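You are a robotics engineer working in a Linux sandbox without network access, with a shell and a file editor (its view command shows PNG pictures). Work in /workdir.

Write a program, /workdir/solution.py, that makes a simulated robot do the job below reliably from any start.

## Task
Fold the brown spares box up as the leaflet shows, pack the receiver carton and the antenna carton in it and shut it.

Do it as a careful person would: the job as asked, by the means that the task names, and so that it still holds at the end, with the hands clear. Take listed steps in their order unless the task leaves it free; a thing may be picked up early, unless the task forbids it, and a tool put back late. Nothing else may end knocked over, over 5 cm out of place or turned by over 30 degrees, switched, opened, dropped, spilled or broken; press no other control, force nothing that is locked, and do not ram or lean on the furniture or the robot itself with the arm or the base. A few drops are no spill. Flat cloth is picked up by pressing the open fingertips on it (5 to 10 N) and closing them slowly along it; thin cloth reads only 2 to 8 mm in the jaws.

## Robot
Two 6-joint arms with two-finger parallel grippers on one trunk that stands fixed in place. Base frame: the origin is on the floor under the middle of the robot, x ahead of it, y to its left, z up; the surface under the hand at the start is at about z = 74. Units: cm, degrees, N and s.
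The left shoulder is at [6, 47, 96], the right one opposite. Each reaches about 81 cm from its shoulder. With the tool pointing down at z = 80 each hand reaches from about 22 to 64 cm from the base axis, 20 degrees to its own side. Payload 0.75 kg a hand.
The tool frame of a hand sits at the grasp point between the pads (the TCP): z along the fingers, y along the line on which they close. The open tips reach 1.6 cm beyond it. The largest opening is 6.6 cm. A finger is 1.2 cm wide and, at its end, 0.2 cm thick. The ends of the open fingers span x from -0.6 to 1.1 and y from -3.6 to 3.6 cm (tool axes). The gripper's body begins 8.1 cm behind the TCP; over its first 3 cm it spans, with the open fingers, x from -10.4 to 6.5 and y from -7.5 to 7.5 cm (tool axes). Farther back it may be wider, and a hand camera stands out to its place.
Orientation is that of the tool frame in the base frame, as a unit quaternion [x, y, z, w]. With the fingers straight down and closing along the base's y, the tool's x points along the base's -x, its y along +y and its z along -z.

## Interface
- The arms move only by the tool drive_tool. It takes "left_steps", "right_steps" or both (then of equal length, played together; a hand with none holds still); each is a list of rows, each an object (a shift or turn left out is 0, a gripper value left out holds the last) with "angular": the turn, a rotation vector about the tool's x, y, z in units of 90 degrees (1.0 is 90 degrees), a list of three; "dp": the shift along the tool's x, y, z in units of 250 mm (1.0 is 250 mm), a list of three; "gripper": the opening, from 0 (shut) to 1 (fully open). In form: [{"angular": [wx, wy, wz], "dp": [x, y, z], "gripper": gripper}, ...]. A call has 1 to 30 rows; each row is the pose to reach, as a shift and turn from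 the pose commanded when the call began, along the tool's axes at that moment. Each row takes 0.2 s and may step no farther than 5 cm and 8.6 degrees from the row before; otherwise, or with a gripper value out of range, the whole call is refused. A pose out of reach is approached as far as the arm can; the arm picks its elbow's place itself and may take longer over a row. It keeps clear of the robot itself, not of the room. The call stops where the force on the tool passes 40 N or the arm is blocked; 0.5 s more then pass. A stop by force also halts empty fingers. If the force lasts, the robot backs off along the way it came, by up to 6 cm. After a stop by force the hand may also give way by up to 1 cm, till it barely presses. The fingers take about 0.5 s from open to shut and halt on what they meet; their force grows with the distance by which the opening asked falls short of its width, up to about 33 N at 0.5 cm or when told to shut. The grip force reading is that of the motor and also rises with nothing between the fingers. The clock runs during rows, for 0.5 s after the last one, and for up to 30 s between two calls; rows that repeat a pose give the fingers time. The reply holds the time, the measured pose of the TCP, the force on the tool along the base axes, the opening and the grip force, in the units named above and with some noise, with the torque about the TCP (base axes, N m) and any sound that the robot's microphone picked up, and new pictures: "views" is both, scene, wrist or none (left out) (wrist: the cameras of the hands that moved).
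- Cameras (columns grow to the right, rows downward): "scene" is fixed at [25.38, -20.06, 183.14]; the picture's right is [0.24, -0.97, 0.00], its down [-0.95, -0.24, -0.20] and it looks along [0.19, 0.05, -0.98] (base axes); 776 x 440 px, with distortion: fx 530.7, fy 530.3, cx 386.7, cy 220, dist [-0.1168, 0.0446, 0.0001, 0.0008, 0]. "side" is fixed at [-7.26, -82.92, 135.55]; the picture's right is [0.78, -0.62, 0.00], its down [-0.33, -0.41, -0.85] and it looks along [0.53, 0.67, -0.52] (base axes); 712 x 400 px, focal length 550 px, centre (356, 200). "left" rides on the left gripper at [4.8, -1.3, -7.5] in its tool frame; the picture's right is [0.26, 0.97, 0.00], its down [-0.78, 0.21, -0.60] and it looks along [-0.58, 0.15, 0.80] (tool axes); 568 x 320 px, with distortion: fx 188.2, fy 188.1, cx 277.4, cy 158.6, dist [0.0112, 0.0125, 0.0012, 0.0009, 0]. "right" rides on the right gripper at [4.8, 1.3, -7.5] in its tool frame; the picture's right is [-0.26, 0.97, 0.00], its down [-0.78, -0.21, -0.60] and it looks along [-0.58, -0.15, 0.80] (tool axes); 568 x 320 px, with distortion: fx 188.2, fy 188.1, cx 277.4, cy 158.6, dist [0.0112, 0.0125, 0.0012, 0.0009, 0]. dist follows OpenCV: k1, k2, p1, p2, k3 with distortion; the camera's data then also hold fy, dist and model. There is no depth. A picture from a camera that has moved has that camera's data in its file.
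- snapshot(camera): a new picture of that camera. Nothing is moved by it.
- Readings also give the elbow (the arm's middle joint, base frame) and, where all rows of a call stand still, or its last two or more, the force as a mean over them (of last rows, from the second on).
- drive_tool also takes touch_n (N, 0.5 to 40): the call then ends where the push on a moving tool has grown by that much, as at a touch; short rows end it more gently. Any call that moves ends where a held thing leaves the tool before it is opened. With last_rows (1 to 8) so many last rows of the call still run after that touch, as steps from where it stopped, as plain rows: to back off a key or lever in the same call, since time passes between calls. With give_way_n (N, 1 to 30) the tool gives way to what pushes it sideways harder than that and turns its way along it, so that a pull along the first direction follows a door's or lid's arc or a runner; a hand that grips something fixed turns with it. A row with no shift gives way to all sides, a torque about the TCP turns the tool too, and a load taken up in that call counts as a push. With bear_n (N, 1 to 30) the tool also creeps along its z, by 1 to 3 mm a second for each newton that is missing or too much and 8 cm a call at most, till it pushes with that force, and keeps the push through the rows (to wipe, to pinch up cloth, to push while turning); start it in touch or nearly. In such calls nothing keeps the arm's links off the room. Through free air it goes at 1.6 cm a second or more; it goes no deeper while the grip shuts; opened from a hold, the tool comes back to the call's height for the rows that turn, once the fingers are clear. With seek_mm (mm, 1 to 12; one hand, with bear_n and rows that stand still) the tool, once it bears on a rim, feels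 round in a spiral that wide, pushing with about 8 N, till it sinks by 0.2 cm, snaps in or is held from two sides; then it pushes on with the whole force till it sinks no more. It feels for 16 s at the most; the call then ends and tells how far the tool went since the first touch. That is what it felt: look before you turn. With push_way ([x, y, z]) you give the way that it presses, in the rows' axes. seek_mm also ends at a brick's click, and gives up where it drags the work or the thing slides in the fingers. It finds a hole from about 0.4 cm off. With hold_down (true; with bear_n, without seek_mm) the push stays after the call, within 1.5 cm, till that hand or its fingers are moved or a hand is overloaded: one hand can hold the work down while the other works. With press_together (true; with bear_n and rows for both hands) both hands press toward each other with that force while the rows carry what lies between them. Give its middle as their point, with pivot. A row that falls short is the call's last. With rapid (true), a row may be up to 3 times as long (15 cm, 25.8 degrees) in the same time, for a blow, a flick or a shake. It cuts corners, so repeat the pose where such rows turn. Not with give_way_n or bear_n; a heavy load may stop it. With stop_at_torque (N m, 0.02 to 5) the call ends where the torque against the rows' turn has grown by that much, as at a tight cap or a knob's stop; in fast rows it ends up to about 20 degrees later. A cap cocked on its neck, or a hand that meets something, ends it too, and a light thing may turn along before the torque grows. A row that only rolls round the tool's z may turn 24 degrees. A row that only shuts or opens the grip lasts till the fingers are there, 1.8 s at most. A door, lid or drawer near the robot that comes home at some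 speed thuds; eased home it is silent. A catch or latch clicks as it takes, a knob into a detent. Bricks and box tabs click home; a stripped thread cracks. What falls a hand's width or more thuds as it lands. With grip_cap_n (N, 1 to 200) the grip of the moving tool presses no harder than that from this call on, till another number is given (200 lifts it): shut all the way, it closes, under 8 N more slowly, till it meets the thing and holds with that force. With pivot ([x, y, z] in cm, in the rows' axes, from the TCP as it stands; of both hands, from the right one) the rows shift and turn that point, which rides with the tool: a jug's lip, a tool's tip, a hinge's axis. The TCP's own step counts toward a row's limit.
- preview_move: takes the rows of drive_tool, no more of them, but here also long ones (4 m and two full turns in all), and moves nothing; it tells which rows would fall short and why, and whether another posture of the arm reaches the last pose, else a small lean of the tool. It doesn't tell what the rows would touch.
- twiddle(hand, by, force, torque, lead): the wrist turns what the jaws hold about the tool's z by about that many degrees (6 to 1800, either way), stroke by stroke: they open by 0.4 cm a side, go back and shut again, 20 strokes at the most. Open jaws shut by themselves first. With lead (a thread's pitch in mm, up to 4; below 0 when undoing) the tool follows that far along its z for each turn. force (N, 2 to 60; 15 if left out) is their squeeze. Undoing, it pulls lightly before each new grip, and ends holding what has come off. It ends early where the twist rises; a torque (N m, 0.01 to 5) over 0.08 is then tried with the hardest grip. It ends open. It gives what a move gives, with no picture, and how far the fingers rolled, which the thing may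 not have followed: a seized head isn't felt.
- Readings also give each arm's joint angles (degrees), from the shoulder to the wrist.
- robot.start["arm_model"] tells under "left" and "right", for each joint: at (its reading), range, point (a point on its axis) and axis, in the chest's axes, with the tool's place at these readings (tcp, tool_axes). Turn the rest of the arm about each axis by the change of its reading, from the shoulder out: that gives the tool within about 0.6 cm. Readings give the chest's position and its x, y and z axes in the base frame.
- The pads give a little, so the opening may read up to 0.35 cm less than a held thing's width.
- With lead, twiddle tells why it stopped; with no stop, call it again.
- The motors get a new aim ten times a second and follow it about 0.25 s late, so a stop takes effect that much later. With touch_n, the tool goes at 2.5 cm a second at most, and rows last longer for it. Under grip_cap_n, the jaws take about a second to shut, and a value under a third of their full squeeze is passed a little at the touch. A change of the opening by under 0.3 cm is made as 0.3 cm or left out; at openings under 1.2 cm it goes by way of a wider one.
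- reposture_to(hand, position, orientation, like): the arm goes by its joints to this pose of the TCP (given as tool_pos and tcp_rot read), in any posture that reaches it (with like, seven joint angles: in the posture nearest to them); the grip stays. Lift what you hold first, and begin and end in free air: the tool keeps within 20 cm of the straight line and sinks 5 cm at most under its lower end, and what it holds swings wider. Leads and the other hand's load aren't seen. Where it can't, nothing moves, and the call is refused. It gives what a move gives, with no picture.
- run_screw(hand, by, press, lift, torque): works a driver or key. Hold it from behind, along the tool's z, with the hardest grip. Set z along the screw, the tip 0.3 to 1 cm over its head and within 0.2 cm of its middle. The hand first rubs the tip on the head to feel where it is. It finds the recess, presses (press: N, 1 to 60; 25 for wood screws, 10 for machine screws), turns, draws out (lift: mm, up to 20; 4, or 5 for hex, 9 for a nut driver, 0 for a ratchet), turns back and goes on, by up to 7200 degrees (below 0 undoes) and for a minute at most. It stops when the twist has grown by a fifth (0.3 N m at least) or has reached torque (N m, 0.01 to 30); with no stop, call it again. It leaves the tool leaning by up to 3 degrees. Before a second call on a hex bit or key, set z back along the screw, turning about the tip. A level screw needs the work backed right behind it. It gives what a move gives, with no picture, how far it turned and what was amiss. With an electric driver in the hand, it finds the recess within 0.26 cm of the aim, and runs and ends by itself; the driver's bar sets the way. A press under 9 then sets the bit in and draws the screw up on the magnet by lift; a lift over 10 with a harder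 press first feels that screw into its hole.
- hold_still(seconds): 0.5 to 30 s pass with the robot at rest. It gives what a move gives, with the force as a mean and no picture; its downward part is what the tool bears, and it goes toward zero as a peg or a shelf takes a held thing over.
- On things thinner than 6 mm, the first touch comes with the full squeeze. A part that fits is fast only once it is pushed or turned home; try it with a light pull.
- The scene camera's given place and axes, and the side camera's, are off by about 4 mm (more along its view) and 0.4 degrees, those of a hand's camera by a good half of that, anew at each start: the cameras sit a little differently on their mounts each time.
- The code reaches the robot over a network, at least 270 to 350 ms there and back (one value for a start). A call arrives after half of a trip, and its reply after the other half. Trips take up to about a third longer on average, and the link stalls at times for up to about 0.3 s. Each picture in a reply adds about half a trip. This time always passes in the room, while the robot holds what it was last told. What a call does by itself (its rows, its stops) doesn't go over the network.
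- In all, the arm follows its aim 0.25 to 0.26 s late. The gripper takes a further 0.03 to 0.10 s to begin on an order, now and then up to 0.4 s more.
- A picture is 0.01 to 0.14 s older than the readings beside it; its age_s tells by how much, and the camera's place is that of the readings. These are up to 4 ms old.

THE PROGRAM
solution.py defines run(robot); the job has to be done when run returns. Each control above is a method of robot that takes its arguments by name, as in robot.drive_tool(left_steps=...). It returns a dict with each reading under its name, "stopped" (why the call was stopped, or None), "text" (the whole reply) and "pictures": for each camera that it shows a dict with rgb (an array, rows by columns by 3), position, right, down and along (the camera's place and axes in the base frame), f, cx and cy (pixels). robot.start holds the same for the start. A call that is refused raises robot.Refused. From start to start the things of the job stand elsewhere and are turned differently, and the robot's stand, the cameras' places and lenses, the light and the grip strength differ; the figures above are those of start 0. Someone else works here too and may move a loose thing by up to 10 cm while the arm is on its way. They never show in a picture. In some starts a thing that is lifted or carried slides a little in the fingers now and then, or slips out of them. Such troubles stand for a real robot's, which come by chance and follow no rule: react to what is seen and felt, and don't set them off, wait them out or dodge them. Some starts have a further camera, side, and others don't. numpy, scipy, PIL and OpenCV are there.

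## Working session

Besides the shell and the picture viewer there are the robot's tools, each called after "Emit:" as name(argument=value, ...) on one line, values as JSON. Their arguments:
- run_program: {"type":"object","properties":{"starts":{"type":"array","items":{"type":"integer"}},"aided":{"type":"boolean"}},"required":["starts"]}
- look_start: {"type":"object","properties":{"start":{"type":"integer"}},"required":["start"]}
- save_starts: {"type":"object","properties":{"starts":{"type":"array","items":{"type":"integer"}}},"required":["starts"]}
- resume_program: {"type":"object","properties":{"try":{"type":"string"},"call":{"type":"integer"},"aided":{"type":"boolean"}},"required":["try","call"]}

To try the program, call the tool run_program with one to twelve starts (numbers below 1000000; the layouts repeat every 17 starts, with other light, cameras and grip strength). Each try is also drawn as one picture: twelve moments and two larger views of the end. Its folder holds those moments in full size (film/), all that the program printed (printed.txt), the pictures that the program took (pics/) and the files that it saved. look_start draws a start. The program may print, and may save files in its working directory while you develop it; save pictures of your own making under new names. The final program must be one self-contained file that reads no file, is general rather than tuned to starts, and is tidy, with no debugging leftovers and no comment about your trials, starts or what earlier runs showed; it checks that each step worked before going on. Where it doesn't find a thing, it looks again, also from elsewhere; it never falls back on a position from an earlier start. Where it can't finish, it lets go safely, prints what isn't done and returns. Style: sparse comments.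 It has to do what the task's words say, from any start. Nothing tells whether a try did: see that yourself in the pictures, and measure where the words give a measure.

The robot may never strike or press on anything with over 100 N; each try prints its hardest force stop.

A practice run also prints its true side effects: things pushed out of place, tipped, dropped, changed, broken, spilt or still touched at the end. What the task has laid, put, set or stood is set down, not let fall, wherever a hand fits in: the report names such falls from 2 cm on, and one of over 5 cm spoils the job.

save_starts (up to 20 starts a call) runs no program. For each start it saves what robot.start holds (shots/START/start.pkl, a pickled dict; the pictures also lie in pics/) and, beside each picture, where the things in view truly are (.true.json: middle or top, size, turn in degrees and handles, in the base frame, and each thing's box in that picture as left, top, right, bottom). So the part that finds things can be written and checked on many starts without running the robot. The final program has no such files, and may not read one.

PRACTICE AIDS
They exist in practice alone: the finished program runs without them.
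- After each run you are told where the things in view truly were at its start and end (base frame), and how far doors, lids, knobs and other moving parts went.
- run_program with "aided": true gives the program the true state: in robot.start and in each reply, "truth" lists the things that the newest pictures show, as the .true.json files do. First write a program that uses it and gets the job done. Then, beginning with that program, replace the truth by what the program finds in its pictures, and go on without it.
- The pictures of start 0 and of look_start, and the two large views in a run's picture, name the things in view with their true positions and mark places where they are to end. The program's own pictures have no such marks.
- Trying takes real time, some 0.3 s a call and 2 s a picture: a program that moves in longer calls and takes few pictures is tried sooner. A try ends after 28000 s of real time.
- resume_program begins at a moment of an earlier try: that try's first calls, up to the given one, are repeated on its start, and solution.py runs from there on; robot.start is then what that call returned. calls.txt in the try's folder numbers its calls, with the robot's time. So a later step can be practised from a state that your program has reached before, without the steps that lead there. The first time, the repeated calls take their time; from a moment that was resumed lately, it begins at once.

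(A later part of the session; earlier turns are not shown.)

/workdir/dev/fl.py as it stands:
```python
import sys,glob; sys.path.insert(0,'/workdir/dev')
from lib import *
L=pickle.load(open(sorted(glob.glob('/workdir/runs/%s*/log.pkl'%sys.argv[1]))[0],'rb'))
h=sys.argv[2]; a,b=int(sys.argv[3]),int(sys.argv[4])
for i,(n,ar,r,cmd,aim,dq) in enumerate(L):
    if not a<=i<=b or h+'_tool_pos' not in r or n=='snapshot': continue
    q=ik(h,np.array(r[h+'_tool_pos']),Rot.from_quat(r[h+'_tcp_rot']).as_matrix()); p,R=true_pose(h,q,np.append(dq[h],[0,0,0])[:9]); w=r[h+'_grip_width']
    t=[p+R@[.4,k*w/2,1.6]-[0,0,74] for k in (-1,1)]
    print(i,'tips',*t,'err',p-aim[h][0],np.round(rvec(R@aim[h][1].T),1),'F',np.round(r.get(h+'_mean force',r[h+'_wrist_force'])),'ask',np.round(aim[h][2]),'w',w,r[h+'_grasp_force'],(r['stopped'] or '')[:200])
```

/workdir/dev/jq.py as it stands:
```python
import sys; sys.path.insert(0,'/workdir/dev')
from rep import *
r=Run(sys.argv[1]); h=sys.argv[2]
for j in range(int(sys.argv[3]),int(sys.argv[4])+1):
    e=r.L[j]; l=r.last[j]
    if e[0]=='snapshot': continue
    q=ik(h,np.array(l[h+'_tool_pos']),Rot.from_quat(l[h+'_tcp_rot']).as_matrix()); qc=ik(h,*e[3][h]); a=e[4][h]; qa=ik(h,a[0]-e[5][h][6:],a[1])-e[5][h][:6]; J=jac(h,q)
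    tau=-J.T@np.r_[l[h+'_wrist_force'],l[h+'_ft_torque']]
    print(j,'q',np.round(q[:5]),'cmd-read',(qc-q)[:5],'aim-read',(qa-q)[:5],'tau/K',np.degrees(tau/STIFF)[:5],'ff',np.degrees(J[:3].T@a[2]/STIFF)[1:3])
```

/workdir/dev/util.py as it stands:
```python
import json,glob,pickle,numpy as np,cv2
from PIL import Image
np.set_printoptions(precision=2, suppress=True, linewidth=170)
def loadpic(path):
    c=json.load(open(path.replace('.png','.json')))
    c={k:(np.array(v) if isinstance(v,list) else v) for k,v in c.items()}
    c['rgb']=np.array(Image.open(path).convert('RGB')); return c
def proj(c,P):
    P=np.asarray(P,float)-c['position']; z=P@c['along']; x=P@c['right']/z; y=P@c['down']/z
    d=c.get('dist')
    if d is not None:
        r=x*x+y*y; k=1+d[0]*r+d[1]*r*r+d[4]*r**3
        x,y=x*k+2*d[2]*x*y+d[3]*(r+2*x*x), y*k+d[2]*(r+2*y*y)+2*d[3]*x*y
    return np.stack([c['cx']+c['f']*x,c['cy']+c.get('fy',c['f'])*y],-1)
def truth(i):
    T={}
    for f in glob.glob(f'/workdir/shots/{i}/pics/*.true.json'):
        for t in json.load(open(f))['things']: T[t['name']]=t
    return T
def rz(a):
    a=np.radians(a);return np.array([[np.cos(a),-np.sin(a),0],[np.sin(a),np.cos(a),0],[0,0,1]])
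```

```bash
cd /workdir && for d in runs/07[034]* runs/066*; do echo "$(basename $d) $(grep -h -A40 'roll the front' $d/dbg.txt | grep -E ' (shut|landed|pressed) ' | head -3 | sed -E 's/\[[0-9]+\] //; s/ \|.*(SN=[0-9]+ SF=[0-9]+).*(fro=.*)/ \2/; s/landed \[[^]]*\]/L/; s/pressed.*\] /P /; s/\[[^]]*\]//' | cut -c1-60 | tr '\n' ';')"; done; python3 dev/fl.py 074_start303 left 396 420 | cut -c1-20,90-170; python3 dev/fl.py 074_start101 left 388 408 | cut -c1-20,90-170; python3 dev/rep.py 074_start303 2 406 419 434 443
```

```text
070_start25 shut 0.86  15.0 fro=90 top=70 inn=110;L  fro=90 top=71 inn=110;P 7.1 fro=90 top=87 inn=93;
070_start28 shut 1.48  18.3 fro=89 top=75 inn=96;L  fro=90 top=74 inn=106;P 18.5 fro=90 top=88 inn=92;
070_start30 shut 0.84  30.1 fro=90 top=82 inn=99;
070_start31 shut 1.77  21.9 fro=89 top=81 inn=86;L  fro=90 top=74 inn=106;P 8.4 fro=90 top=81 inn=99;
073_start17 shut 1.6  21.9 fro=89 top=78 inn=91;L  fro=90 top=73 inn=107;P 8.0 fro=90 top=90 inn=90;
073_start30 shut 0.84  30.8 fro=90 top=74 inn=106;L  fro=90 top=74 inn=106;P 7.2 fro=90 top=84 inn=96;
073_start32 shut 0.86  16.8 fro=90 top=80 inn=101;L  fro=90 top=80 inn=101;P 16.5 fro=90 top=91 inn=89;
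073_start33 shut 0.81  26.6 fro=90 top=66 inn=114;L  fro=90 top=66 inn=114;P 5.5 fro=90 top=91 inn=89;
074_start101 shut 1.9  20.2 fro=89 top=85 inn=81;L  fro=90 top=70 inn=110;P 6.8 fro=90 top=90 inn=91;
074_start202 shut 0.86  13.4 fro=90 top=70 inn=110;L  fro=90 top=71 inn=109;P 14.3 fro=90 top=92 inn=88;
074_start303 shut 1.96  17.4 fro=89 top=86 inn=80;L  fro=89 top=73 inn=100;P 8.5 fro=89 top=73 inn=100;
074_start404 shut 1.89  21.4 fro=89 top=84 inn=81;L  fro=90 top=72 inn=108;P 8.2 fro=90 top=90 inn=90;
074_start505 shut 1.38  22.1 fro=89 top=73 inn=100;L  fro=90 top=72 inn=108;P 5.8 fro=90 top=92 inn=89;
074_start606 shut 0.81  33.3 fro=90 top=73 inn=107;L  fro=90 top=73 inn=107;P 5.6 fro=90 top=90 inn=91;
074_start707 shut 1.84  23.9 fro=89 top=85 inn=81;L  fro=90 top=73 inn=107;P 7.8 fro=90 top=90 inn=90;
074_start808 shut 0.83  33.2 fro=90 top=70 inn=110;L  fro=90 top=70 inn=110;P 5.4 fro=90 top=94 inn=86;
066_start19 shut 0.83  29.2 fro=90 top=74 inn=106;L  fro=90 top=74 inn=106;P 7.8 fro=90 top=90 inn=91;
066_start20 shut 1.78  23.5 fro=89 top=83 inn=84;L  fro=90 top=73 inn=107;P 5.8 fro=90 top=90 inn=91;
066_start24 shut 0.82  33.0 fro=90 top=75 inn=105;L  fro=90 top=74 inn=106;P 6.3 fro=90 top=86 inn=94;
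066_start38 shut 0.82  32.9 fro=90 top=70 inn=110;L  fro=90 top=69 inn=111;P 10.0 fro=90 top=94 inn=87;
396 tips [43.35  5.4 F [-6.  7.  3.] ask [0. 0. 0.] w 4.17 0.3 
397 tips [43.31  5.6 F [-1.  2.  4.] ask [0. 0. 0.] w 4.0 2.2 
399 tips [43.22  5.8 F [ 7. -7.  1.] ask [0. 0. 0.] w 3.7 0.7 
400 tips [43.03  6.4 F [  8. -10.  -1.] ask [0. 0. 0.] w 2.91 1.7 stopped in row 4 (left hand): the h
401 tips [42.86  7.0 F [  8. -10.  -2.] ask [0. 0. 0.] w 2.35 4.5 
402 tips [42.78  7.4 F [  8. -10.  -2.] ask [0. 0. 0.] w 2.16 17.6 
403 tips [42.77  7.6 F [  7. -10.  -2.] ask [0. 0. 0.] w 2.16 17.0 
404 tips [42.79  7.7 F [ 6. -8. -2.] ask [0. 0. 0.] w 2.02 18.6 
405 tips [42.78  7.8 F [ 4. -5. -2.] ask [0. 0. 0.] w 1.96 17.4 
407 tips [42.78  7.8 F [ 3. -4. -0.] ask [0. 0. 0.] w 1.9 15.6 
408 tips [42.81  8.0 F [ 1. -3. -0.] ask [0. 0. 0.] w 1.71 19.0 
409 tips [42.82  8.1 F [ 2. -2. -0.] ask [0. 0. 0.] w 1.65 19.0 
410 tips [42.84  8.1 F [ 1. -2. -0.] ask [0. 0. 0.] w 1.57 17.6 
411 tips [42.83  8.2 F [ 1. -2. -1.] ask [0. 0. 0.] w 1.54 16.1 
412 tips [42.88  8.2 F [ 2. -2. -2.] ask [0. 0. 0.] w 1.51 15.9 
413 tips [42.89  8.3 F [ 1. -2. -2.] ask [0. 0. 0.] w 1.43 14.2 
415 tips [42.89  8.3 F [ 4. -5. -3.] ask [0. 0. 0.] w 1.43 7.9 
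416 tips [42.82  8.3 F [-1.  1. 15.] ask [  0.   0. -12.] w 1.48 8.5 
418 tips [42.82  8.3 F [ 2. -3. -2.] ask [0. 0. 0.] w 1.43 21.0 
420 tips [42.82  8.3 F [ 3. -3. -2.] ask [0. 0. 0.] w 1.43 8.5 
388 tips [42.91  5.0 F [ 6. -7.  2.] ask [0. 0. 0.] w 3.61 3.2 
389 tips [42.92  5.5 F [ 4. -6.  1.] ask [0. 0. 0.] w 3.04 2.0 stopped in row 2 (left hand): the held
390 tips [42.72  5.7 F [  8. -10.  -1.] ask [0. 0. 0.] w 2.81 1.9 
391 tips [42.66  6.1 F [  9. -11.   0.] ask [0. 0. 0.] w 2.32 6.5 
392 tips [42.6   6.6 F [  8. -10.  -0.] ask [0. 0. 0.] w 2.09 20.9 
393 tips [42.59  6.7 F [  8. -10.   0.] ask [0. 0. 0.] w 2.05 19.5 
394 tips [42.57  6.9 F [  8. -10.  -0.] ask [0. 0. 0.] w 1.94 21.6 
395 tips [42.57  6.9 F [ 5. -7. -0.] ask [0. 0. 0.] w 1.9 20.2 
397 tips [42.58  7.  F [ 3. -6.  0.] ask [0. 0. 0.] w 1.82 20.1 
398 tips [42.59  7.0 F [ 3. -5.  0.] ask [0. 0. 0.] w 1.75 17.5 
399 tips [42.61  7.1 F [ 3. -4.  0.] ask [0. 0. 0.] w 1.71 16.1 
400 tips [42.61  7.1 F [ 2. -4.  0.] ask [0. 0. 0.] w 1.67 15.5 
401 tips [42.62  7.2 F [ 2. -4.  0.] ask [0. 0. 0.] w 1.67 14.8 
402 tips [42.61  7.8 F [-1.  1.  0.] ask [0. 0. 0.] w 0.84 23.0 
403 tips [42.76  7.7 F [ 2. -2. -1.] ask [0. 0. 0.] w 0.84 22.8 
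405 tips [42.72  7.9[-3.  4. -3.] ask [0. 0. 0.] w 0.87 8.9 
406 tips [42.54  7.9 F [ 3. -3. 10.] ask [  0.   0. -12.] w 0.91 6.8 
408 tips [42.51  7.9 F [ 3. -3. 10.] ask [  0.   0. -12.] w 0.91 6.9 
```

View /workdir/a.png

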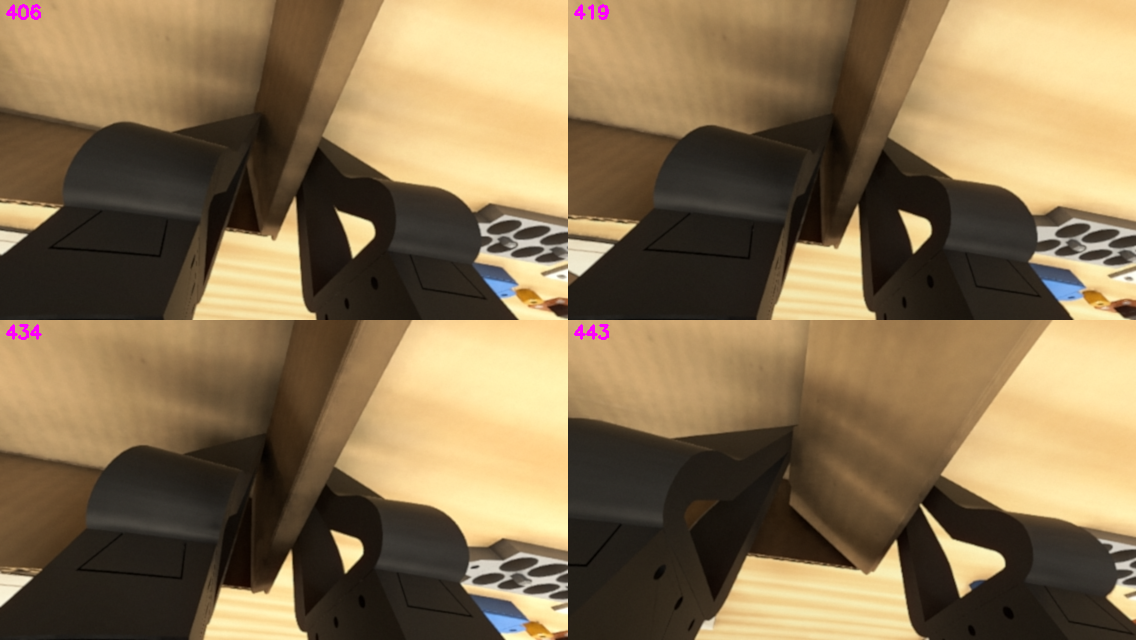

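```bash
cd /workdir && python3 dev/brief.py 074_start808 'fold the near wing' 'fold the flap' | cut -c1-200; python3 dev/fl.py 074_start808 right 620 634 | cut -c1-170;  python3 dev/fl.py 074_start808 right 676 690 | cut -c1-170; python3 dev/jq.py 074_start808 right 626 632 | cut -c1-200
```

```text
#### /workdir/runs/074_start808
== [600] fold the near wing in
[612] look 1.03 (38.0,8.8,177) 
[615] hover (1, 0) bac=2 lid=-2 WF=90
  [620] NOTE ["right hand : row 1 (row 1: the arm would meet the robot's body; short by 0.4 cm and 0.0 degrees)"]
  [621] NOTE ["right hand : row 1 (row 1: the arm would meet the robot's body; short by 0.6 cm and 1.0 degrees)"]
  [622] NOTE ["right hand : row 1 (row 1: the arm would meet the robot's body; short by 0.4 cm and 0.0 degrees)"]
  [623] NOTE ["right hand : row 1 (row 1: the arm would meet the robot's body; short by 0.4 cm and 0.0 degrees)"]
  [624] NOTE ["right hand : row 1 (row 1: the arm would meet the robot's body; short by 0.4 cm and 0.0 degrees)"]
  torque [ 0.19 -0.02 -0.13 -0.05 -0.02 -0.09]
634 rolled -0.58 -0.4 0.3 4.65 0.1 4.65 0.0 (38.1,9.0,176) d(0.0,-0.4,-1) 
!! [636] the card slipped out of the pinch
[637] (38.1,9.0,176) d(0.0,-0.4,-1) 
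[643] look 1.03 (38.1,9.0,176) 
  believed {'SF': 89, 'SN': 89, 'inn': 92, 'ENb': 89, 'EFb': 89, 'ENf': 90, 'EFf': 90, 'fro': 90, 'top': 88, 'fla': 21, 'WF': 91}
  [651] NOTE ["right hand : row 2 (row 2: the arm would meet the robot's body; short by 0.6 cm and 1.0 degrees)"]
  [652] NOTE ["right hand : row 1 (row 1: the arm would meet the robot's body; short by 0.5 cm and 1.0 degrees)"]
  [653] NOTE ["right hand : row 1 (row 1: the arm would meet the robot's body; short by 0.4 cm and 1.0 degrees)"]
  [654] NOTE ["right hand : row 1 (row 1: the arm would meet the robot's body; short by 0.4 cm and 1.0 degrees)"]
  torque [ 0.49  0.19 -0.05 -0.16 -0.11 -0.22]
664 rolled -0.81 -0.54 -0. 4.91 0.2 4.89 0.0 (38.4,9.6,179) d(-0.2,-0.9,2) 
!! [666] the card slipped out of the pinch
[667] (38.4,9.6,179) d(-0.2,-0.9,2) 
[673] look 1.04 (38.4,9.6,179) 
  believed {'SF': 89, 'SN': 89, 'inn': 92, 'ENb': 89, 'EFb': 89, 'ENf': 90, 'EFf': 90, 'fro': 90, 'top': 88, 'fla': 21, 'WF': 91}
[684] look 1.03 (38.8,8.5,179) 
  torque [ 0.69  0.49  0.43 -0.63]
704 rolled 0.16 0.25 0.02 5.2 8.9 5.2 9.5, 5.15 9.1, 5.12 13.1, 5.1 5.9, 5.04 5.9, 4.99 6.4, 4.94 5.8 WN=45
[709] look 1.00 WN=20
[725] over [-0.06 -0.15 0.02] WN=160
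[733] look 1.04 WN:91 WN=89
620 tips [ 29.71 -15.1    0.34] [ 23.91 -14.79   0.01] err [0.   0.01 0.  ] [-0.2  0.1 -0. ] F [ 1. -1.  6.] ask [  0.   0. -19.] w 5.82 0.0 
621 tips [ 29.7  -15.1    0.34] [ 23.9  -14.79   0.01] err [-0.01  0.01  0.  ] [-0.2  0.1 -0. ] F [ 0. -1.  7.] ask [  0.   0. -19.] w 5.82 0.1 
622 tips [ 29.7  -15.1    0.34] [ 23.9  -14.79   0.01] err [-0.01  0.01  0.  ] [-0.2  0.1 -0. ] F [ 1. -2.  6.] ask [  0.   0. -19.] w 5.82 0.0 
623 tips [ 29.7  -15.09   0.34] [ 23.9  -14.79   0.01] err [-0.01  0.02  0.  ] [-0.2  0.1  0.1] F [ 0. -0.  6.] ask [  0.   0. -19.] w 5.82 0.0 
624 tips [ 29.71 -15.09   0.35] [ 23.91 -14.79   0.  ] err [-0.    0.01  0.  ] [-0.2 -0.1  0. ] F [ 1. -2.  7.] ask [  0.   0. -19.] w 5.82 0.1 
625 tips [ 29.71 -15.09   0.35] [ 23.91 -14.79   0.  ] err [-0.    0.01  0.  ] [-0.2 -0.1  0. ] F [ 1. -2.  7.] ask [  0.   0. -19.] w 5.82 0.2 
626 tips [ 29.58 -14.78   0.28] [ 23.75 -14.5    0.04] err [-0.14  0.29 -0.05] [0.2 0.3 0.2] F [-4. -4.  4.] ask [  0.   0. -19.] w 5.85 0.1 
627 tips [ 29.6  -14.71   0.29] [ 23.79 -14.42   0.12] err [-0.09  0.36  0.03] [0.5 0.3 0.2] F [-4. -4.  4.] ask [  0.   0. -19.] w 5.82 0.1 
628 tips [ 29.6  -14.68   0.29] [ 23.76 -14.42   0.17] err [-0.12  0.38  0.02] [0.3 0.2 0.4] F [-4. -4.  4.] ask [  0.   0. -19.] w 5.85 0.1 
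629 tips [ 29.61 -14.69   0.31] [ 23.8  -14.38   0.26] err [-0.07  0.39  0.04] [ 0.4  0.4 -0. ] F [-3. -4.  3.] ask [  0.   0. -19.] w 5.82 0.1 
630 tips [ 29.64 -14.64   0.31] [ 23.79 -14.36   0.28] err [-0.1   0.43  0.  ] [ 0.5 -0.1  0.3] F [-3. -5.  3.] ask [  0.   0. -19.] w 5.85 0.1 
631 tips [ 29.56 -14.57   0.3 ] [ 23.74 -14.31   0.37] err [-0.14  0.48  0.01] [0.6 0.3 0.4] F [-3. -4.  4.] ask [  0.   0. -19.] w 5.82 0.0 
632 tips [ 29.94 -14.72   0.48] [ 25.3  -14.45   0.53] err [0.64 0.34 0.2 ] [ 0.9  0.2 -0.3] F [-3. -3.  2.] ask [  4.  -0. -19.] w 4.65 0.1 
633 tips [ 30.34 -14.65   0.6 ] [ 25.73 -14.37   1.11] err [0.63 0.43 0.12] [ 1.2 -0.1 -0.5] F [-4. -4.  3.] ask [  4.  -0. -19.] w 4.65 0.0 
676 tips [ 27.6  -49.08  25.31] [ 27.59 -42.5   25.78] err [-0.04  0.09 -0.85] [ 4.1 -1.   0. ] F [3. 1. 1.] ask [0. 0. 0.] w 6.6 0.0 
677 tips [ 27.59 -49.09  25.31] [ 27.59 -42.51  25.78] err [-0.04  0.08 -0.85] [ 4.1 -1.  -0.1] F [2. 1. 0.] ask [0. 0. 0.] w 6.6 0.2 
678 tips [ 27.58 -49.09  25.31] [ 27.58 -42.51  25.78] err [-0.05  0.08 -0.85] [ 4.1 -1.  -0.1] F [2. 1. 0.] ask [0. 0. 0.] w 6.6 0.0 
679 tips [ 27.57 -49.09  25.31] [ 27.57 -42.51  25.78] err [-0.06  0.08 -0.85] [ 4.1 -1.  -0.1] F [2. 1. 0.] ask [0. 0. 0.] w 6.6 0.1 
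680 tips [ 27.57 -49.1   25.3 ] [ 27.57 -42.52  25.77] err [-0.06  0.08 -0.86] [ 4.1 -1.  -0.1] F [2. 0. 0.] ask [0. 0. 0.] w 6.6 0.0 
681 tips [ 27.54 -49.09  25.28] [ 27.54 -42.51  25.75] err [-0.09  0.08 -0.88] [ 4.1 -1.  -0.1] F [2. 1. 0.] ask [0. 0. 0.] w 6.6 0.0 
682 tips [ 27.54 -49.09  25.28] [ 27.54 -42.51  25.75] err [-0.09  0.08 -0.88] [ 4.1 -1.  -0.1] F [ 2.  0. -1.] ask [0. 0. 0.] w 6.6 0.1 
683 tips [ 27.52 -49.1   25.28] [ 27.54 -42.52  25.75] err [-0.1   0.08 -0.88] [ 4.1 -1.  -0.2] F [2. 0. 0.] ask [0. 0. 0.] w 6.6 0.0 
685 tips [ 26.47 -17.18  13.24] [ 33.03 -16.82  13.8 ] err [ 0.37 -0.04  0.29] [ 0.2 -0.8  0.1] F [-2. -5. -0.] ask [0. 0. 0.] w 6.6 0.1 
686 tips [ 26.08 -15.64   7.07] [ 31.85 -15.71   7.56] err [ 0.44 -0.06  0.23] [-0.1 -0.7  0.1] F [1. 0. 2.] ask [0. 0. 0.] w 5.8 0.1 
689 tips [ 25.66 -15.5    0.94] [ 31.44 -15.59   1.39] err [0.03 0.05 0.07] [ 0.4 -0.2 -0.1] F [0. 1. 3.] ask [0. 0. 0.] w 5.8 0.0 
690 tips [ 25.48 -15.73   0.4 ] [ 31.27 -15.82   0.8 ] err [-0.12 -0.15 -0.08] [-0.3  0.4 -0.1] F [-1. -2.  2.] ask [0. 0. 0.] w 5.8 0.1 
626 q [ 61.  28. 114.  -4.  34.] cmd-read [-0.4   1.95  1.03 -0.31  0.13] aim-read [-0.2  -0.27  0.42 -0.64 -0.12] tau/K [-0.43  0.05 -0.51 -0.15 -0.75] ff [1.7  0.97]
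627 q [ 60.  28. 114.  -3.  34.] cmd-read [-0.33  2.06  0.93 -0.53  0.24] aim-read [-0.13 -0.16  0.43 -0.85 -0.  ] tau/K [-0.26  0.08 -0.44 -0.03 -0.59] ff [1.71 0.97]
628 q [ 60.  29. 113.  -2.  35.] cmd-read [-0.46  2.    1.01 -0.32  0.11] aim-read [-0.26 -0.22  0.51 -0.62 -0.13] tau/K [-0.37  0.09 -0.42 -0.12 -0.6 ] ff [1.71 0.97]
629 q [ 60.  29. 113.  -1.  35.] cmd-read [-0.3   1.99  1.09 -0.65  0.03] aim-read [-0.1  -0.23  0.59 -0.94 -0.2 ] tau/K [-0.04  0.08 -0.41 -0.04 -0.58] ff [1.71 0.97]
630 q [ 59.  29. 113.  -1.  35.] cmd-read [-0.56  2.05  0.86 -0.    0.51] aim-read [-0.36 -0.17  0.36 -0.27  0.29] tau/K [ 0.01  0.03 -0.47 -0.02 -0.63] ff [1.71 0.97]
631 q [ 59.  29. 113.   1.  36.] cmd-read [-0.45  1.94  1.08 -0.66  0.19] aim-read [-0.25 -0.27  0.58 -0.91 -0.01] tau/K [-0.2   0.08 -0.4  -0.02 -0.6 ] ff [1.71 0.97]
632 q [ 58.  29. 112.   1.  36.] cmd-read [-0.42  1.95  1.26 -1.36 -0.16] aim-read [ 0.86 -0.18  0.97 -1.02 -0.14] tau/K [-0.39  0.05 -0.3  -0.12 -0.46] ff [1.64 0.77]
```

```bash
cd /workdir; wc -l dev/{base,kin,bot,vis,eyes,shade,cart,hand,aid,job}.py solution.py; cat mk.sh rs.sh
```

```text
    19 dev/base.py
    33 dev/kin.py
    98 dev/bot.py
   139 dev/vis.py
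    62 dev/eyes.py
    61 dev/shade.py
    34 dev/cart.py
    52 dev/hand.py
    27 dev/aid.py
   493 dev/job.py
  1018 solution.py
  2036 total
#!/bin/sh
cd /workdir/dev; cat base.py kin.py bot.py vis.py eyes.py shade.py cart.py hand.py aid.py > lib.py; cat lib.py "$@" > ../solution.py
#!/bin/sh
# rs.sh RUN CALL [LAST] [extra.py] : solution resuming at the step stashed at that call
cd /workdir; python3 - "$1" "$2" <<'PY'
import sys,glob,pickle
L=pickle.load(open(sorted(glob.glob('/workdir/runs/%s*/log.pkl'%sys.argv[1]))[0],'rb')); i=int(sys.argv[2]); last={}
for e in L[:i+1]: last.update({k:v for k,v in e[2].items() if k.startswith(('left_','right_'))})
open('/workdir/dev/state.py','w').write(f"STATE = {i}, {L[i][2]['state']!r}, {last!r}\n")
PY
echo "LAST = ${3:-None}" >> dev/state.py; ./mk.sh state.py job.py $4; python3 -c "import solution"
```

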